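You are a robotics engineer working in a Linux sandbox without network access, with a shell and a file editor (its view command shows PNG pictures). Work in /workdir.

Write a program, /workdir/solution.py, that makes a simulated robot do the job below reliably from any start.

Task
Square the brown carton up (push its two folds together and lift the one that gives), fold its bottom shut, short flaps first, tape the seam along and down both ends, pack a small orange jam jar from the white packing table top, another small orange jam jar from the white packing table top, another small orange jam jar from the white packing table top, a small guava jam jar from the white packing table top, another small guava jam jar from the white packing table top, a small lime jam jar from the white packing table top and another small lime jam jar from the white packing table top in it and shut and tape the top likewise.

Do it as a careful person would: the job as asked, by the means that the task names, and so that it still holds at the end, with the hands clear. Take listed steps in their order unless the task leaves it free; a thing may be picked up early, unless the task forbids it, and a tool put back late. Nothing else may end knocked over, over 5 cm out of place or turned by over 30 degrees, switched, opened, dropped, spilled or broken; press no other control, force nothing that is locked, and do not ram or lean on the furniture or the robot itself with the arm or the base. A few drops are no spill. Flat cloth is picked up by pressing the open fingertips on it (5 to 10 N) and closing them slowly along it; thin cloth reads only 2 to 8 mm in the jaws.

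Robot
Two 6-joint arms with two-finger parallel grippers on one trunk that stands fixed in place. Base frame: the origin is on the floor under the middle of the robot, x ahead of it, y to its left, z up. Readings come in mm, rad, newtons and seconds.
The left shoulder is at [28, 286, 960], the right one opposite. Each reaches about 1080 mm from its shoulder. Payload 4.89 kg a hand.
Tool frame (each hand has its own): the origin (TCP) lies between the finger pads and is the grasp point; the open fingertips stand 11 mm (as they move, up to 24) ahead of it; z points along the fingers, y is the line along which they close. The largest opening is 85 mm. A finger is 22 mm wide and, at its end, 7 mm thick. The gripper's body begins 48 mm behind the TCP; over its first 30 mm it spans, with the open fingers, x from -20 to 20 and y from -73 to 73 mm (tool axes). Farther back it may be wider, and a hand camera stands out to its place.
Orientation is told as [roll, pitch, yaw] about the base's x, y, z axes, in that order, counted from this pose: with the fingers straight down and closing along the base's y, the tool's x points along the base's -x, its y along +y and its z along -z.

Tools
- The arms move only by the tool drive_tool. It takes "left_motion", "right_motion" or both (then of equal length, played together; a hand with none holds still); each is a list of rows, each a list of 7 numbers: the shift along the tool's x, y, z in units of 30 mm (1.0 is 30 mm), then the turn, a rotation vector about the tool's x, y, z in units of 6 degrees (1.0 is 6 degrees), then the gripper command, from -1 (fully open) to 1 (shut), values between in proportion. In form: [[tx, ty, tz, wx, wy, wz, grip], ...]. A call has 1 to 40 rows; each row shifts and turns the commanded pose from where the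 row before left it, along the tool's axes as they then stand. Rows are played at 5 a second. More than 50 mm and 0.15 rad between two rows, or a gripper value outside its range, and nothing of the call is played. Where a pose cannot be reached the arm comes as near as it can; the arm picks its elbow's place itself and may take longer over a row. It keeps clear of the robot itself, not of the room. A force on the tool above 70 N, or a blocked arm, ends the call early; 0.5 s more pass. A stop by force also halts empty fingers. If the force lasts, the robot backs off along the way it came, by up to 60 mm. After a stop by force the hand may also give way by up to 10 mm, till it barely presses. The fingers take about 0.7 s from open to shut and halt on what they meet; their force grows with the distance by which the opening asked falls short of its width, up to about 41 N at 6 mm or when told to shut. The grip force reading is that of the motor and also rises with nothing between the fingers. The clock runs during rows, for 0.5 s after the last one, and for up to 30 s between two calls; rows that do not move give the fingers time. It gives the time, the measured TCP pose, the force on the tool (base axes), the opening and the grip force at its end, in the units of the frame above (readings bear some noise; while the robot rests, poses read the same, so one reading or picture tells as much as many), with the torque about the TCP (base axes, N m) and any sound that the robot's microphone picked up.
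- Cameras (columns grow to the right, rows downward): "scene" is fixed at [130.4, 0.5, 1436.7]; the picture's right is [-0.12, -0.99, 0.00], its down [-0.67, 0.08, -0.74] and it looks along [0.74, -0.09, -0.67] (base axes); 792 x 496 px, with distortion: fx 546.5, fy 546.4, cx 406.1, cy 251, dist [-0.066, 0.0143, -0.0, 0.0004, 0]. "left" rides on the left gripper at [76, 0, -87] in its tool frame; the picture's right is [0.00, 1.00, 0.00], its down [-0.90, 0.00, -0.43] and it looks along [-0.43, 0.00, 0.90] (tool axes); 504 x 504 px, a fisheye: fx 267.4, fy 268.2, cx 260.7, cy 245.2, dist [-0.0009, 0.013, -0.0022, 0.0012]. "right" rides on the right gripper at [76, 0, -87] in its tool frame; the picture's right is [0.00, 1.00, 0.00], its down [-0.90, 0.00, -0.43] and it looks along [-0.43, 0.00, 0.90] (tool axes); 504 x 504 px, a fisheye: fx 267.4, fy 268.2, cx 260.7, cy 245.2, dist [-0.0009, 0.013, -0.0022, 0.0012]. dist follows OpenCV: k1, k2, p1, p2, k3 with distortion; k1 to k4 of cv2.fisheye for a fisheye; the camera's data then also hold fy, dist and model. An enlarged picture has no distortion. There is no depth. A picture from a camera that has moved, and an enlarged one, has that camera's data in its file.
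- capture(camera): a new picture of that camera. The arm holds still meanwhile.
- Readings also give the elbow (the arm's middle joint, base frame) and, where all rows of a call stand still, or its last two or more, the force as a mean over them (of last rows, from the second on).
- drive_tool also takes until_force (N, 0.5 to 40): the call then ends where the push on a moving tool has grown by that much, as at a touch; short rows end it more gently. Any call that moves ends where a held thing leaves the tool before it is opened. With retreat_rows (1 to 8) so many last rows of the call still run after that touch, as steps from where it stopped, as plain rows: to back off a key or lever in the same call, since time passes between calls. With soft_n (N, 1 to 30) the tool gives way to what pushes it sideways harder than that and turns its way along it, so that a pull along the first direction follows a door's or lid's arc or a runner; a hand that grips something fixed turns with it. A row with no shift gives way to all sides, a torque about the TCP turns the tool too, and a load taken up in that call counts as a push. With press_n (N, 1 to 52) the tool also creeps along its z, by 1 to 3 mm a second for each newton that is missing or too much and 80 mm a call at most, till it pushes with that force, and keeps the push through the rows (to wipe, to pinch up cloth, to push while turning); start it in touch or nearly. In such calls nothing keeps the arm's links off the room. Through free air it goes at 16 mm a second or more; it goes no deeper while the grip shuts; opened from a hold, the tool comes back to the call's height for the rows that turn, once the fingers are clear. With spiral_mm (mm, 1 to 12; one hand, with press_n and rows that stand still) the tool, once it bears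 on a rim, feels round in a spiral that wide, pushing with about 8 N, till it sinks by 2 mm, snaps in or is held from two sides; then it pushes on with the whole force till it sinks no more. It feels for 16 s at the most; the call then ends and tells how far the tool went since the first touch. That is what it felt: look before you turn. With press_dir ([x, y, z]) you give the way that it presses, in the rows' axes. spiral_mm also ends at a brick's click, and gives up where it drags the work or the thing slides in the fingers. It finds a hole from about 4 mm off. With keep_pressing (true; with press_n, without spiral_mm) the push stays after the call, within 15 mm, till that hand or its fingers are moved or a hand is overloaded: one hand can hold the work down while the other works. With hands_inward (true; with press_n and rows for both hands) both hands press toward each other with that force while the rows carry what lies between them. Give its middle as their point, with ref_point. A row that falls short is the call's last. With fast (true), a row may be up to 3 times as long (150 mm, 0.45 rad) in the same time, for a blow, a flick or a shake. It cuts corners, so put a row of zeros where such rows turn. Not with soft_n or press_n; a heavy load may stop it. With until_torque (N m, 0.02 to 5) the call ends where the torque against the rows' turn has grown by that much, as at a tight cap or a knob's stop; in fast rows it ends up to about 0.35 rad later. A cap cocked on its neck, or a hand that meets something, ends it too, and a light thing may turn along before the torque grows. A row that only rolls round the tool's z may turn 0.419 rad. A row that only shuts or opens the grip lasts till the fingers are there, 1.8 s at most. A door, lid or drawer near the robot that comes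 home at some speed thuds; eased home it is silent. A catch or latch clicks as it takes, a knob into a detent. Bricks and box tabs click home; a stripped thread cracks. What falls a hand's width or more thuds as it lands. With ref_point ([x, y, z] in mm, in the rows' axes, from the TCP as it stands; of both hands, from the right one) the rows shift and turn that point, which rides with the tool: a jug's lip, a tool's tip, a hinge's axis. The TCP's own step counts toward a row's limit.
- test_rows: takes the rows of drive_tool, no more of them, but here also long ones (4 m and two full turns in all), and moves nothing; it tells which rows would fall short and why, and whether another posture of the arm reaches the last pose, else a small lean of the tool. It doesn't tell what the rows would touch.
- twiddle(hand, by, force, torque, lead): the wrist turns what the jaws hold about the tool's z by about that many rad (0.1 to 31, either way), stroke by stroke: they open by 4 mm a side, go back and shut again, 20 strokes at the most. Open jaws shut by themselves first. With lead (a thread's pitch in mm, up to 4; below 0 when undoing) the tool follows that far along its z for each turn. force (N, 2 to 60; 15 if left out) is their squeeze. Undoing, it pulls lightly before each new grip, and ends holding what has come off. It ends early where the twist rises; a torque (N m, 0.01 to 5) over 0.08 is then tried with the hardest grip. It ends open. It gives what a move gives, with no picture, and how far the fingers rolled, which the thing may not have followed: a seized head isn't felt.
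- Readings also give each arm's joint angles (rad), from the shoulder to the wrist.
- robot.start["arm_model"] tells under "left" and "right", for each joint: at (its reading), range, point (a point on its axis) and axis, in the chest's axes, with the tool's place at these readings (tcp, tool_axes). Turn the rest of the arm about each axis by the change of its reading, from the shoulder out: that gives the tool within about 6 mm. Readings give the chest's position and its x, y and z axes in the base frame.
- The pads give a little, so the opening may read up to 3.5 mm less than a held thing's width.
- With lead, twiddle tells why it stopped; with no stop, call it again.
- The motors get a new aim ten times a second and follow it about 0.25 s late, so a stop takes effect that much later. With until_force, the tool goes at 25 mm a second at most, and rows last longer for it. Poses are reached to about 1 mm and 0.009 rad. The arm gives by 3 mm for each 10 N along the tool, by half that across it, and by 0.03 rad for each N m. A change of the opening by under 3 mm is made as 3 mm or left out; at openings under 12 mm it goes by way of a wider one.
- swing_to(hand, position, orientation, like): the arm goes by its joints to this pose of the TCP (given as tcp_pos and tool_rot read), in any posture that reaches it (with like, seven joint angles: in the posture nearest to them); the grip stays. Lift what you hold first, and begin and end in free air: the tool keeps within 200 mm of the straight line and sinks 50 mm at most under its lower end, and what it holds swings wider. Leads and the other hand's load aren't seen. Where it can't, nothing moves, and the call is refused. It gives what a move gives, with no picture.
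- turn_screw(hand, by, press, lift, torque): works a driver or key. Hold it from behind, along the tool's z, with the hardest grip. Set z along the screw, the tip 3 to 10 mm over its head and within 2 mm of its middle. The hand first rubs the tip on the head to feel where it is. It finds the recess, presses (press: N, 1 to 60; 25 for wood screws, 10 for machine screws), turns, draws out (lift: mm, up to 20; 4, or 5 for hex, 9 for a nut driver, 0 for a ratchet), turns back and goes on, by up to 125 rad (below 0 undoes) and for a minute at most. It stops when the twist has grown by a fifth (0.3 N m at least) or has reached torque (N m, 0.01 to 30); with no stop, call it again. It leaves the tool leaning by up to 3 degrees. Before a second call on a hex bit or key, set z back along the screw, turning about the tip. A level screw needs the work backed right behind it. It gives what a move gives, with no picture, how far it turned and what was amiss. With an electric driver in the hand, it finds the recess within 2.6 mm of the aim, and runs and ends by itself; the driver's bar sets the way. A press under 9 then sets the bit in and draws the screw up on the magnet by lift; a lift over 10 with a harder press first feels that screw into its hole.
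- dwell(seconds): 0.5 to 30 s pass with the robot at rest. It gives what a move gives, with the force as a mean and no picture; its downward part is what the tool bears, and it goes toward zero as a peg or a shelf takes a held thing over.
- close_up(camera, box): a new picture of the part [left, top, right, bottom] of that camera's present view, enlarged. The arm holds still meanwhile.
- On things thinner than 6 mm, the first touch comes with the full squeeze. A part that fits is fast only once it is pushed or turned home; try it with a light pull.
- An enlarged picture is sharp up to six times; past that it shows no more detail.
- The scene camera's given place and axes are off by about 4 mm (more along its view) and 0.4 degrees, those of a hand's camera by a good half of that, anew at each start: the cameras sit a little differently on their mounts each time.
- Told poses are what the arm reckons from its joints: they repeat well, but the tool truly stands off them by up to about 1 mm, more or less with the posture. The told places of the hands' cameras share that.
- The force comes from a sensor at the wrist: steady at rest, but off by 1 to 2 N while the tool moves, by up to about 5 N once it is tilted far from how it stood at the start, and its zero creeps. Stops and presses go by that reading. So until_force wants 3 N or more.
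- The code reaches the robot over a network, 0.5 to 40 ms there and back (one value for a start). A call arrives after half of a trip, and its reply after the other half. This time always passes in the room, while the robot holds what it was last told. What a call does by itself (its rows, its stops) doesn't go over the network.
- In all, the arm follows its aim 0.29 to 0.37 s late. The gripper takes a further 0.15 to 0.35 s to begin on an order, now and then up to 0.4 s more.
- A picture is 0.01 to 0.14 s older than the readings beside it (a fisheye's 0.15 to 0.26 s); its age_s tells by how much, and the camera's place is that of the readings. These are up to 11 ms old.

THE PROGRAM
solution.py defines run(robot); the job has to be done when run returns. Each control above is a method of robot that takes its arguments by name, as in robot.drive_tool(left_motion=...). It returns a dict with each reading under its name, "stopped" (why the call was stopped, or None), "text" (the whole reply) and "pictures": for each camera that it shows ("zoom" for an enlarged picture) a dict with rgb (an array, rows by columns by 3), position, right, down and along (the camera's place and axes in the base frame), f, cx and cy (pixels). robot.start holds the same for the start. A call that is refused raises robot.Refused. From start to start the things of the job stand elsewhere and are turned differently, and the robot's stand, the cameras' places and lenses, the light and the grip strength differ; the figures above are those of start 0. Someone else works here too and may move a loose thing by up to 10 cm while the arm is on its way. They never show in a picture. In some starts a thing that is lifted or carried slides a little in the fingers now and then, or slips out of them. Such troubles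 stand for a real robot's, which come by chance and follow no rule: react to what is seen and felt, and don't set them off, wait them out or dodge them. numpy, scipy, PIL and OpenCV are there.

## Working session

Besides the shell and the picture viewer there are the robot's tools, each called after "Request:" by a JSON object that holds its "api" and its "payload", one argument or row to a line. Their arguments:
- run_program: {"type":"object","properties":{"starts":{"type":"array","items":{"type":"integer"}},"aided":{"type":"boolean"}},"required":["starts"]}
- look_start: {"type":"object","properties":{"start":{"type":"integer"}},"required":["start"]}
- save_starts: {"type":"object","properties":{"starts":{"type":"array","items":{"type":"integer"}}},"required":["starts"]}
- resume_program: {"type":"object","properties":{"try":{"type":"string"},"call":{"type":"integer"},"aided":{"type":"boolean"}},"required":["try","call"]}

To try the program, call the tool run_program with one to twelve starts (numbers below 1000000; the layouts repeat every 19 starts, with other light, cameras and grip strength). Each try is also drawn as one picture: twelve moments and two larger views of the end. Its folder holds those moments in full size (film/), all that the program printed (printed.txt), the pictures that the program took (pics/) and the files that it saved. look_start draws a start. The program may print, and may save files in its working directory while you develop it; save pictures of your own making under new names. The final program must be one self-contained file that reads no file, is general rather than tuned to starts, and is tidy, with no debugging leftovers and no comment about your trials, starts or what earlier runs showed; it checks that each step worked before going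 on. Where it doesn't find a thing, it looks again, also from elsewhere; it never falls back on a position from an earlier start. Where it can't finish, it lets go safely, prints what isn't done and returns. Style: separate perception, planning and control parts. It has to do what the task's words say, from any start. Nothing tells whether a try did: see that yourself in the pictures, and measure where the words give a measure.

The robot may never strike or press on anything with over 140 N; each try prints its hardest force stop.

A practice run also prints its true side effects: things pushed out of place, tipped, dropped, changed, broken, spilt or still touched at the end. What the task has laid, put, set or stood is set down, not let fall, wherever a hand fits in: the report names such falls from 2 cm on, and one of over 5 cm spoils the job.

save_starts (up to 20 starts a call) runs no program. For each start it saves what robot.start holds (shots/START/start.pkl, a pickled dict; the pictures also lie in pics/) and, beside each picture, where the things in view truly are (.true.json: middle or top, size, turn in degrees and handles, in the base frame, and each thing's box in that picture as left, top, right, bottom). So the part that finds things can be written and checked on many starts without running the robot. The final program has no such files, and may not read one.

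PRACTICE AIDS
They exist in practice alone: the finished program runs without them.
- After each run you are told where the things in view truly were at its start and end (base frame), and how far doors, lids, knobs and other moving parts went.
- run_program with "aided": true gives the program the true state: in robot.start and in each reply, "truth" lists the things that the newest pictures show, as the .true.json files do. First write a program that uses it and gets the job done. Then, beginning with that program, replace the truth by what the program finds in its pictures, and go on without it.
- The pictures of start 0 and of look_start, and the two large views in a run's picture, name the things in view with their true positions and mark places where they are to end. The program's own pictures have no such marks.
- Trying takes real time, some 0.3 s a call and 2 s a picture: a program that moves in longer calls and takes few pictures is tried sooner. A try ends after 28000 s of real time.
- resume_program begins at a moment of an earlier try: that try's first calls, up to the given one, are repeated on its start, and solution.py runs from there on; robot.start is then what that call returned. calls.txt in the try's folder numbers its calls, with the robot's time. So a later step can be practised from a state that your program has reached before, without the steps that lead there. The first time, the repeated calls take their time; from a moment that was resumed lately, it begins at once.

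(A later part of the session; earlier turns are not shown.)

```bash
cd /workdir && grep -n "CAMERA_AXES\|least_squares" -r src dev/devkit.py dev/dry.py dev/final.py | head; cat src/p4_plans.py
```

```text
src/p1_model.py:9:CAMERA_AXES = np.c_[[0, 1, 0], [-0.9035, 0, -0.4286], [-0.4286, 0, 0.9035]]
src/p0_geometry.py:11:from scipy.optimize import least_squares


# ----------------------------------------------------------------------------
# Planning: the motions of each step, each in several variants
# ----------------------------------------------------------------------------

def raised(poses, height):
    return {h: shift(z=height) @ M for h, M in poses.items()}


def together(waypoints):
    return {h: [w[h] for w in waypoints] for h in waypoints[0]}


def slide_plans(flat, goal):
    """Both hands press on the flat carton and slide it; flat lies under its lower long wall."""
    for y, right, spins in itertools.product((0, -30, 35, 75), (170, 120), ((0, 0), (0, 180), (180, 180))):
        def at(frame, z):
            return {h: frame @ pose((x, y, z + top + tip_length(60)), DOWN @ rz(spin))
                    for h, x, top, spin in zip(HANDS, (-55, right), (9, 12), spins)}

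        plan = Plan(dict.fromkeys(HANDS, 60), ('table', 'carton')).add('start', at(flat, 90))
        plan.add('lower', at(flat, 8)).add('press', at(flat, -3), speed=25, rest=1)
        plan.add('slide', at(goal, -3), speed=60, spin=15)
        yield plan.add('leave', at(goal, 70))


OVERBEND, STANDING_CORNER = 141.0, 89.0
FOLD_FINGERS = np.array([(x, y, 45) for x in (-LONG / 2 - 27, LONG / 2 + WIDE + 27) for y in (-32, -16, 0, 16, 32)])


def square_shift(corner):
    """How far the carton is slid to the right while it opens, so that the left hand has room."""
    return np.interp(corner, [25, 80], [0, 115])


def fold_tips(flat, corner, slope, push, spins):
    """Fingertip edges on both folds, with the carton's corner at this angle and its lower wall at this slope."""
    along, normal = vec(cos(corner - slope), 0, sin(corner - slope)), vec(-sin(corner - slope), 0, cos(corner - slope))
    foot = vec(LONG / 2 + square_shift(corner), 0, CARD + np.interp(slope, [0, 10], [0, 3]))
    lean = np.interp(corner, [35, 95], [0, 30])
    left = foot + LONG * vec(-cos(slope), 0, sin(slope)) + CARD * normal + lean / 3 * along
    left[2] = max(left[2] - np.interp(corner, [35, 60], [5.5, 0]), 1.5 + 2 * FINGER * sin(lean))
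    right = foot + WIDE * along - CARD * normal
    right[2] = max(1.5, right[2] - np.interp(corner, [15, 60], [6, 16]))
    right[0] += 16 * np.tan(np.radians(max(corner - slope - 90, 0))) - push
    return {'left': flat @ pose(left, ry(-lean)) @ pose((-FINGER, 0, tip_length(30)), DOWN @ rz(spins[0])),
            'right': flat @ pose(right) @ pose((FINGER, 0, tip_length(30)), DOWN @ rz(spins[1]))}


def square_plan(place, corner, spins, slack=0.0):
    """Push the folds together, lift the right one, and bend on past square so that the carton stays open."""
    def at(corner, slope=0):
        push = np.interp(corner, [2, 8, 16, 30, 50], [slack + 25, slack + 22, slack + 8, slack, 0])
        return fold_tips(flat, corner, slope, push, spins)

    def moved(poses, left, right):
        return {h: pose(flat[:3, :3] @ d) @ poses[h] for h, d in zip(HANDS, (left, right))}

    first = 2 if corner < 12 else corner
    flat = place @ shift(-square_shift(first))
    on = fold_tips(flat, first, 0, 0, spins)
    beside = moved(on, (-5, 0, 0), (5, 0, 0))
    slopes = np.linspace(0, OVERBEND - 95, 8)
    plan = Plan(dict.fromkeys(HANDS, 30), ('table', 'carton'), spins=spins, on=on['right'], end=flat @ shift(square_shift(90)))
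    plan.add('start', raised(beside, 80)).add('lower', raised(beside, 60)).add('lower', raised(beside, 3), guard=8)
    plan.add('beside', beside, speed=25).add('beside', {'left': on['left']}, speed=25)
    if first == 2:
        plan.add('touch', {'right': fold_tips(flat, 2, 0, 18, spins)['right']}, speed=12, until_force=6)
        plan.add('push', {'right': at(2)['right']}, speed=25)
        plan.add('push', together([at(c) for c in (5, 8, 12, 16)]), speed=60, rest=2)
    plan.add('open', together([at(c) for c in range(20, 96, 5) if c > first]), speed=60, rest=1)
    plan.add('bend', together([at(95 + s, s) for s in slopes[1:]]), speed=60, rest=8)
    plan.add('bend', together([at(95 + s, s) for s in slopes[-2::-1]]), speed=60)
    clear = moved(at(95), (-20, 0, 10), (40, 0, 0))
    plan.add('leave', clear, speed=40)
    return plan.add('leave', moved(clear, (-25, 0, 60), (0, 0, 50)))


def square_plans(place, corner=2):
    return (square_plan(place, corner, (0, s)) for s in (0, 180))


def stand_way(lying, place):
    """The poses that the carton's middle passes as it is stood on its top flaps."""
    way = [blend(lying, place @ pose((0, 0, FLAP_END), rx(-90)), s) for s in np.linspace(0, 1, 10)]
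    for M in way:
        M[2, 3] = np.abs(M[2, :3]) @ (OUTSIDE[0], FLAP_END, OUTSIDE[1]) + 10
    return way


def stand_plans(lying, place, corner=85.0):
    """The left hand pinches the left bottom flap and stands the carton on its top flaps."""
    way = stand_way(lying, place)
    way = [M @ pose((-FLAPS['near'][1], 0, 0), ry(90 - c)) for M, c in zip(way, np.linspace(corner, STANDING_CORNER, len(way)))]
    for pitch, side in itertools.product((55, 40, 28), (-1, 1)):
        grip = aim_tool((0, -92, -15), (0, sin(pitch), -cos(pitch)), (0, -side, 0))
        first, last = shift(z=lying[2, 3] - way[0][2, 3]) @ way[0] @ grip, shift(z=-10) @ way[-1] @ grip
        plan = Plan({'left': 50}, ('carton',)).add('start', {'left': first @ shift(z=-120)})
        plan.add('reach', {'left': first @ shift(z=-60)}).add('reach', {'left': first}, guard=8)
        plan.add('turn', {'left': [M @ grip for M in way]}, speed=100, spin=35)
        plan.add('set', {'left': last}, speed=20, until_force=6)
        yield plan.add('leave', {'left': last @ shift(z=-80)})


def flap_tip(frame, angle, radius, lean, clear=0.0, side=0.0, gap=0.0, spin=0, pad=False):
    """Tool pose that holds a flap at this angle from outside; frame is its hinge and the hand leans outward.

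    The push comes from the edge of the fingertips or, with pad, from the pad of the outer finger."""
    half = 3.5 if pad else FINGER
    along, normal = vec(sin(angle), 0, cos(angle)), vec(-cos(angle), 0, sin(angle))
    across, finger = vec(cos(lean), 0, sin(lean)), vec(-sin(lean), 0, cos(lean))
    if angle + lean >= 0:
        tip = radius * along + (CARD / 2 + clear + half * abs(normal @ across)) * normal
    else:
        tip = 72 * along - (72 - radius) * finger - (CARD / 2 + clear + half) * across
    tip = tip + (0, side, 0) + (gap / 2 + half) * pad * across
    return frame @ pose(tip, ry(-lean)) @ pose((0, 0, tip_length(gap)), DOWN @ rz(spin))


def sweep(opened, last):
    """The angles that a flap passes from where it stands."""
    first = -opened - 12 if opened else 0
    return np.linspace(first, last, int((last - first) / 10) + 2)


def short_flap_plans(top, opened):
    """Both hands fold the short flaps; the right one, wide open, then holds them both down."""
    for right_lean, (turned, left_lean), (mine, other, side, spin) in itertools.product(
            (25, 5), ((0, 15), (180, 15), (0, 0), (180, 0)), (('near', 'far', -20, -90), ('far', 'near', 20, 90))):
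        def right(angle, lean=None, clear=0):
            lean = np.interp(angle, [10, 60], [right_lean, 25]) if lean is None else lean
            radius = np.interp(angle, [50, 90], [55, 60.5])
            return flap_tip(hinge(top, mine), angle, radius, lean, clear, side, 85, spin, pad=True)

        def left(angle, clear=0):
            radius, lean = np.interp(angle, [40, 90], [53, 47]), np.interp(angle, [0, 90], [left_lean, 40])
            return flap_tip(hinge(top, other), angle, radius, lean, clear, spin=turned)

        angles = sweep(opened, 100)
        clear = 8 if opened else 22
        outside = {'left': left(angles[0], clear), 'right': right(angles[0], clear=clear)}
        plan = Plan({'left': 0, 'right': 85}, ('carton', 'hand'))
        plan.add('start', {h: M @ shift(z=-65) for h, M in outside.items()}).add('lower', outside, guard=8)
        plan.add('fold', {'left': [left(a) for a in angles], 'right': [right(a) for a in angles]}, speed=50, rest=1)
        plan.add('bridge', {'right': [right(97, a) for a in (15, 7, 0)] + [shift(z=-8) @ right(97, 0)]}, speed=50, rest=1)
        plan.add('leave', {'left': [left(70), left(70) @ shift(z=-70)]}, speed=120)
        yield plan.add('release', {'right': shift(z=90) @ right(97, 0)}, speed=120)


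def long_flap_plan(hand, top, opened, radii, leans, **tool):
    angles = sweep(opened, 90)

    def at(angle, clear=0):
        radius = np.interp(angle, [-20, 0, 30, 90], [55 if opened else radii[0], *radii])
        return flap_tip(hinge(top, hand), angle, radius, np.interp(angle, [0, 90], leans), clear, **tool)

    outside = at(angles[0], 8 if opened else 22)
    plan = Plan({hand: tool.get('gap', 0)}, ('carton', 'hand')).add('start', {hand: outside @ shift(z=-65)})
    plan.add('lower', {hand: outside}, guard=8)
    return plan.add('fold', {hand: [at(a) for a in angles]}, speed=40, rest=1), at(90)


def left_flap_plans(top, opened):
    """The left hand folds the left long flap, from its middle, and stays on it until it is relieved."""
    for leans in ((20, 45), (12, 41), (5, 37)):
        plan, shut = long_flap_plan('left', top, opened, (67, 59, 42), leans)
        plan.add('press', {'left': shift(z=-8) @ shut}, speed=30, rest=1)
        yield plan.add('leave', {'left': [shift(z=10) @ shut, shift(z=20) @ shut @ shift(z=-70)]}, speed=100)


def two_tips(top, first, second, lean):
    """Tool pose with the fingertips' lower corners at two points, leaning to the right of their line."""
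    first, second = vec(*first), vec(*second)
    along = unit(second - first)
    aside = unit(np.cross(along, UP))
    up = np.cross(aside, along)
    z, x = -(cos(lean) * up + sin(lean) * aside), cos(lean) * aside - sin(lean) * up
    gap = np.linalg.norm(second - first) - 7
    return top @ aim_tool((first + second) / 2 - FINGER * x - tip_length(gap) * z, z, x)


def right_flap_plans(top, opened):
    """The right hand folds the right long flap and holds both long flaps, with a fingertip on each.

    Once the tape has joined them, it goes aside to the right flap's edge, out of the gun's way."""
    surface = LID - HINGE
    for leans, aside in (((15, 45), 50), ((5, 25), 40), ((-8, 10), 33)):
        def across(first, second, y=14, away=0, x=42, lean=45):
            return {'right': two_tips(top, (x, y - away, surface + first), (x + 50, -14 - away, surface + second), lean)}

        def edge(z, away=0):
            return {'right': two_tips(top, (-28, -56 - away, surface + z), (28, -56 - away, surface + z), aside)}

        plan, shut = long_flap_plan('right', top, opened, (67, 62, 57), leans, side=-50, gap=50)
        plan.add('hold', together([across(7, 0, -12, x=25, lean=min(45, aside)), across(7, 0), across(-5, -5)]),
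                 speed=40, spin=20, rest=2)
        plan.add('aside', across(6, 6), speed=40).add('aside', together([across(10, 10, away=65), edge(12, 8)]), speed=100)
        plan.add('aside', together([edge(4), edge(-5)]), speed=30, rest=1)
        yield plan.add('leave', {'right': [edge(12)['right'], edge(20)['right'] @ shift(z=-70)]}, speed=80)


def seam_point(s):
    """The roller's middle and the carton's normal, s mm along the seam from the near wall's upper edge."""
    edge, rim = vec(-LONG / 2 - CARD, -CARD / 2), vec(-LONG / 2, LID - HINGE)
    marks = np.cumsum([ROLLER_RADIUS * np.radians(25), np.linalg.norm(rim - edge), ROLLER_RADIUS * np.radians(65)])
    angle = np.interp(s, [0, *marks], [0, 25, 25, 90])
    normal = vec(-cos(angle), sin(angle))
    point = edge + (rim - edge) * np.interp(s, marks[:2], [0, 1]) + (max(s - marks[2], 0), min(s, 0))
    return point + ROLLER_RADIUS * normal, normal


SEAM_TOP = 27.1                       # where the flat part of the seam begins


def roller_give(tilt, normal):
    """How far the roller yields for each newton that pushes it along normal; most of it is a turn of the wrist."""
    soft, normal = vec(cos(tilt + 10), sin(tilt + 10)), vec(*normal)
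    return 0.3 * normal + 1.6 * soft * (soft @ normal)


def gun_pose(top, grip, centre, tilt, normal=(0, 0), push=0.0):
    """Tool pose that pushes the roller at centre (x, z) against normal; the gun's nose leads by tilt."""
    x, z = vec(*centre) - push * roller_give(tilt, normal)
    R = ry(-tilt) @ np.c_[[0, 0, -1], [-1, 0, 0], [0, 1, 0]]
    return top @ pose(vec(x, 0, z) - R @ GUN_ROLLER, R) @ grip


ROLLER_PUSHES = {'on': (0, (-1, 0), 5.0), 'top': (-33, (0, 1), 7.0), 'round': (-48, (1, 0), 5.5)}   # tilt, normal, newtons
CUT_TILTS = (-44, -40, -36, -32)


def tape_plan(top, grip):
    """The left hand rolls the tape up the near wall, along the seam and down the far wall, and cuts it."""
    first, flat, last = (push for _, _, push in ROLLER_PUSHES.values())

    def along(s, push=None):
        centre, normal = seam_point(s)
        push = np.interp(s, [10, 28], [first, flat]) if push is None else push
        return gun_pose(top, grip, centre, np.interp(s, [-25, 10, 40, 150, 240], [0, -25, -35, -35, -42]), normal, push)

    def wall(z, push=last, tilt=-48):
        return gun_pose(top, grip, (LONG / 2 + CARD + ROLLER_RADIUS, z), tilt, (1, 0), push)

    plan = Plan({'left': 22}, ('carton', 'hand'), {'left': carried(grip, GUN_PARTS)})
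    plan.add('start', {'left': pose(top[:3, :3] @ (15, 45, 75)) @ along(-33, -6)})
    plan.add('back', {'left': pose(top[:3, :3] @ (-8, 0, 55)) @ along(-33, -6)}, speed=100, rest=2)
    plan.add('near', {'left': along(-33, -6)}, rest=2).add('on', {'left': along(-33)}, speed=20, rest=2)
    plan.add('up', {'left': [along(s) for s in (-26, -20, -14, -8, *np.arange(-4, 29, 2.5))]}, speed=35, spin=15)
    plan.add('top', {'left': along(34)}, speed=20, spin=15, rest=2).add('join', {'left': along(48)}, speed=20, rest=1)
    plan.add('along', {'left': [along(s) for s in np.linspace(60, SEAM_TOP + LONG, 8)]}, speed=40, spin=15, rest=1)
    plan.add('over', {'left': [gun_pose(top, grip, c, -42) for c in ((123, 24), (132, 12))] + [wall(-8, -5, -44)]}, speed=40, rest=2)
    plan.add('round', {'left': wall(-8)}, speed=20, rest=2).add('down', {'left': wall(-52)}, speed=22, rest=1)
    for tilt in CUT_TILTS:
        plan.add(f'cut {tilt}', {'left': wall(-52, tilt=tilt)}, speed=40, spin=15, rest=1)
    away = pose(top[:3, :3] @ (22, 0, 0)) @ wall(-52, tilt=-38)
    return plan.add('leave', {'left': away}, speed=30).add('leave', {'left': shift(z=90) @ away}, speed=100)


def drooped(grip, angle):
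    """The grip on the gun after its nose has sunk in the jaws."""
    return pose(grip[:3, 3], ry(-angle) @ grip[:3, :3])


def tape_plans(top, grip):
    """The strip as it is laid with this grip, and as it is if the gun sinks in the jaws."""
    return [tape_plan(top, drooped(grip, angle)) for angle in (0, 7)]


def gun_plan(gun, grip):
    """Straight down onto the gun's handle, and up with it; the same way puts it back."""
    at = gun @ grip
    plan = Plan({'left': 55}, ('gun',), grip=grip).add('start', {'left': at @ shift(z=-90)})
    plan.add('reach', {'left': at @ shift(z=-50)}).add('reach', {'left': at}, until_force=8)
    return plan.add('lift', {'left': shift(z=110) @ at}, speed=100)


class Carry:
    """One lift of the carton whose bottom is shut; start and goal lie on the table under its middle.

    It is tipped from one pitch to another: 0 is bottom up, a quarter turn either way is on end, a half turn is upright."""

    def __init__(self, start, goal, pitches):
        self.start, self.goal, self.pitches = start, goal, pitches

    def middle(self, s, clear=0.0):
        """The frame of the carton's middle, not tipped, and its pitch, at this share of the way."""
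        pitch = np.interp(s, [0, 1], self.pitches)
        return blend(self.start, self.goal, s) @ shift(z=clear - (BOX_OUTLINE @ ry(pitch)[2]).min()), pitch

    def swept(self):
        middles = [self.middle(s, 12) for s in np.linspace(0.1, 1, 7)]
        return np.vstack([apply(M @ turn(ry(pitch)), BOX_OUTLINE) for M, pitch in middles])

    def plans(self, hand):
        """One hand's part: the carton is held by its long walls, between the fingertips of both hands."""
        normal = vec(0, 1 if hand == 'left' else -1, 0)
        first, last, way = self.middle(0), self.middle(1), [self.middle(s, 12) for s in np.linspace(0, 1, 10)]
        for (lean, spin), offset in itertools.product(((50, 0), (35, 180), (65, 0), (50, 180), (65, 180), (80, 0)),
                                                      (0, -15, 15, -30, 30, -45, 45)):
            z, x = -(sin(lean) * normal + cos(lean) * UP), sin(lean) * UP - cos(lean) * normal
            tool = aim_tool(OUTSIDE[1] * normal - FINGER * x - tip_length(50) * z, z, x) @ turn(rz(spin))

            def at(middle, push, clear=0):
                frame, pitch = middle
                return {hand: frame @ pose(clear * UP - push * normal, ry(offset + pitch - np.mean(self.pitches))) @ tool}

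            plan = Plan({hand: 50}, ('carton',)).add('start', at(first, -45, 50))
            plan.add('reach', at(first, -14), speed=120).add('squeeze', at(first, 2), speed=20, rest=2)
            plan.add('carry', together([at(middle, 2) for middle in way]), speed=80, spin=25)
            plan.add('set', at(last, 2), speed=20, rest=1).add('leave', at(last, -20), speed=40)
            yield plan.add('leave', at(last, -45, 50))


SPREAD, SPREAD_REST = 100.0, 52.0     # how far the top flaps are bent outward, and about where they then stay
SPREAD_PAIRS = (('near', 'far'), ('left', 'right'))


def spread_plans(top, pair):
    """Both hands bend two facing flaps outward, so that the hand has room inside the carton."""
    for flaps, leans, spins in itertools.product((pair, pair[::-1]), ((20, 20), (5, 25), (25, 5)),
                                                 itertools.product((0, 180), repeat=2)):
        def at(angle, clear=0):
            tips = {}
            for h, flap, lean, spin in zip(HANDS, flaps, leans, spins):
                along, normal = vec(-sin(angle), 0, cos(angle)), vec(cos(angle), 0, sin(angle))
                corner = 42 * along + (CARD / 2 + clear) * normal
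                tips[h] = hinge(top, flap) @ pose(corner, ry(-lean)) @ pose((FINGER, 0, tip_length(0)), DOWN @ rz(spin))
            return tips

        plan = Plan(dict.fromkeys(HANDS, 0), ('carton',)).add('start', raised(at(0, 22), 55)).add('lower', at(0, 22), guard=8)
        plan.add('bend', together([at(a) for a in np.linspace(0, SPREAD, 10)]), speed=50, rest=8)
        yield plan.add('leave', together([at(70), at(45), raised(at(35), 55)]), speed=80)


JAR_GRIP = JAR_HEIGHT + 4             # height of the grasp point over a jar's foot
JAR_UPRIGHT = pose((0, 0, JAR_GRIP), DOWN)
JAR_LEANS = (0, 15, -15, 30, -30, 45, -45)
RIGHTING, RELAYING = (45, 55, 35), (90, 70, 110, 130)     # leans on a lying jar: it can then be stood up, or only laid elsewhere


def pick_plan(foot, grip, backward=False):
    """The right hand takes the jar whose foot has this frame, and lifts it straight up or backward, from under a flap."""
    at = foot @ grip
    plan = Plan({'right': 64}, ('table',), {'right': jar_parts(grip)} if backward else {}, grip=grip, backward=backward)
    plan.add('start', {'right': at @ shift(z=-70)})
    plan.add('reach', {'right': at @ shift(z=-32)}, speed=100).add('reach', {'right': at}, until_force=10)
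    way = [shift(z=12) @ at, shift(z=25) @ at @ shift(z=-85)] if backward else [shift(z=75) @ at]
    return plan.add('lift', {'right': way}, speed=100)


def pick_plans(place, leans, first=0, backward=False):
    """Take a standing jar by its lid and shoulder; the hand leans about its closing line, which is turned from first."""
    for lean, angle in itertools.product(leans, sorted(range(-180, 180, 15), key=abs)):
        depth = np.interp(abs(lean), [0, 40], [0, 16])
        yield pick_plan(shift(*place), pose((0, 0, JAR_GRIP - depth), rz(first + angle) @ ry(lean) @ DOWN), backward)


def lying_pick_plans(foot, leans):
    """Take a lying jar by its sides; the hand leans so far from the jar's axis, beyond its lid."""
    for lean, spin in itertools.product(leans, (0, 180)):
        yield pick_plan(foot, pose((-6, 0, 28), ry(-lean) @ DOWN @ rz(spin)))


def jar_parts(grip):
    return carried(grip, [((0, 0, 21), (0, 0, 31), 24)])


def put_plans(feet, grip, height, touch):
    """Lower the held jar from this height until its foot has one of these frames."""
    for foot in feet:
        at = foot @ grip
        plan = Plan({'right': 49}, touch, {'right': jar_parts(grip)}, at=at, foot=foot).add('start', {'right': shift(z=height) @ at})
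        plan.add('lower', {'right': shift(z=min(height, 90)) @ at}, speed=100)
        plan.add('set', {'right': shift(z=-8) @ at}, until_force=4)
        yield plan.add('leave', {'right': [at @ shift(z=-30), shift(z=height - 30) @ at @ shift(z=-30)]}, speed=100)


def pack_plans(top, slot, grip=JAR_UPRIGHT):
    """Lower an upright jar into its place in the open carton."""
    x, y, angle = slot
    floor = -2 * HINGE + CARD / 2 - CARD * (abs(x) < LONG / 2 - 70)
    inward = -np.sign(y if angle == 0 else x) or 1
    first = -90 * inward if angle == 0 else 90 + 90 * inward
    return put_plans([top @ pose((x, y, floor), rz(a)) for a in (first, first + 180)], grip, 165, ('carton', 'table'))


def look_plans(hand, target, source, now, distance):
    """Poses from which the hand's camera sees target, about from the direction of source; the nearest to now first."""
    toward = np.degrees(np.arctan2(source[1] - target[1], source[0] - target[0])) + (-15 if hand == 'left' else 15)
    found = []
    for rise, aside, roll, farther in itertools.product((60, 72, 50, 85), (0, 25, -25, 50, -50), range(0, 360, 45), (0, 70)):
        back = rz(toward + aside) @ vec(cos(rise), 0, sin(rise))
        tool = aim_tool(target + (distance + farther) * back, -back, UP) @ pose(R=rz(roll)) @ shift(*-CAMERA_AT)
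        turned = np.degrees(np.linalg.norm(rotvec(now[:3, :3].T @ tool[:3, :3])))
        found.append((abs(rise - 60) + abs(aside) / 2 + farther / 4 + turned / 5, tool))
    return [Plan({hand: 85}).add('start', {hand: tool}) for _, tool in sorted(found, key=lambda f: f[0])]


def feel_plans(hand, spots):
    """Touch the table lightly with the fingertips, at one of these spots."""
    for spot, spin in itertools.product(spots, range(0, 360, 45)):
        tip = pose(spot + tip_length(30) * UP, rz(spin) @ DOWN)
        plan = Plan({hand: 30}, ('table',)).add('start', {hand: shift(z=90) @ tip})
        plan.add('lower', {hand: shift(z=25) @ tip}, speed=100)
        plan.add('touch', {hand: shift(z=-25) @ tip}, speed=15, until_force=4)
        yield plan.add('leave', {hand: shift(z=90) @ tip}, speed=100)
```

```bash
cd /workdir && sed -i '/^from scipy.optimize import least_squares$/d' src/p0_geometry.py && sed -i '/^CAMERA_AXES = /d' src/p1_model.py && grep -n "CAMERA_AXES\|least_squares" -l dev/*.py; ./build && python dev/unused.py | head -2
```

```text
dev/t_hand.py
2736 solution.py
unused: ['run']
duplicate top-level: []
```

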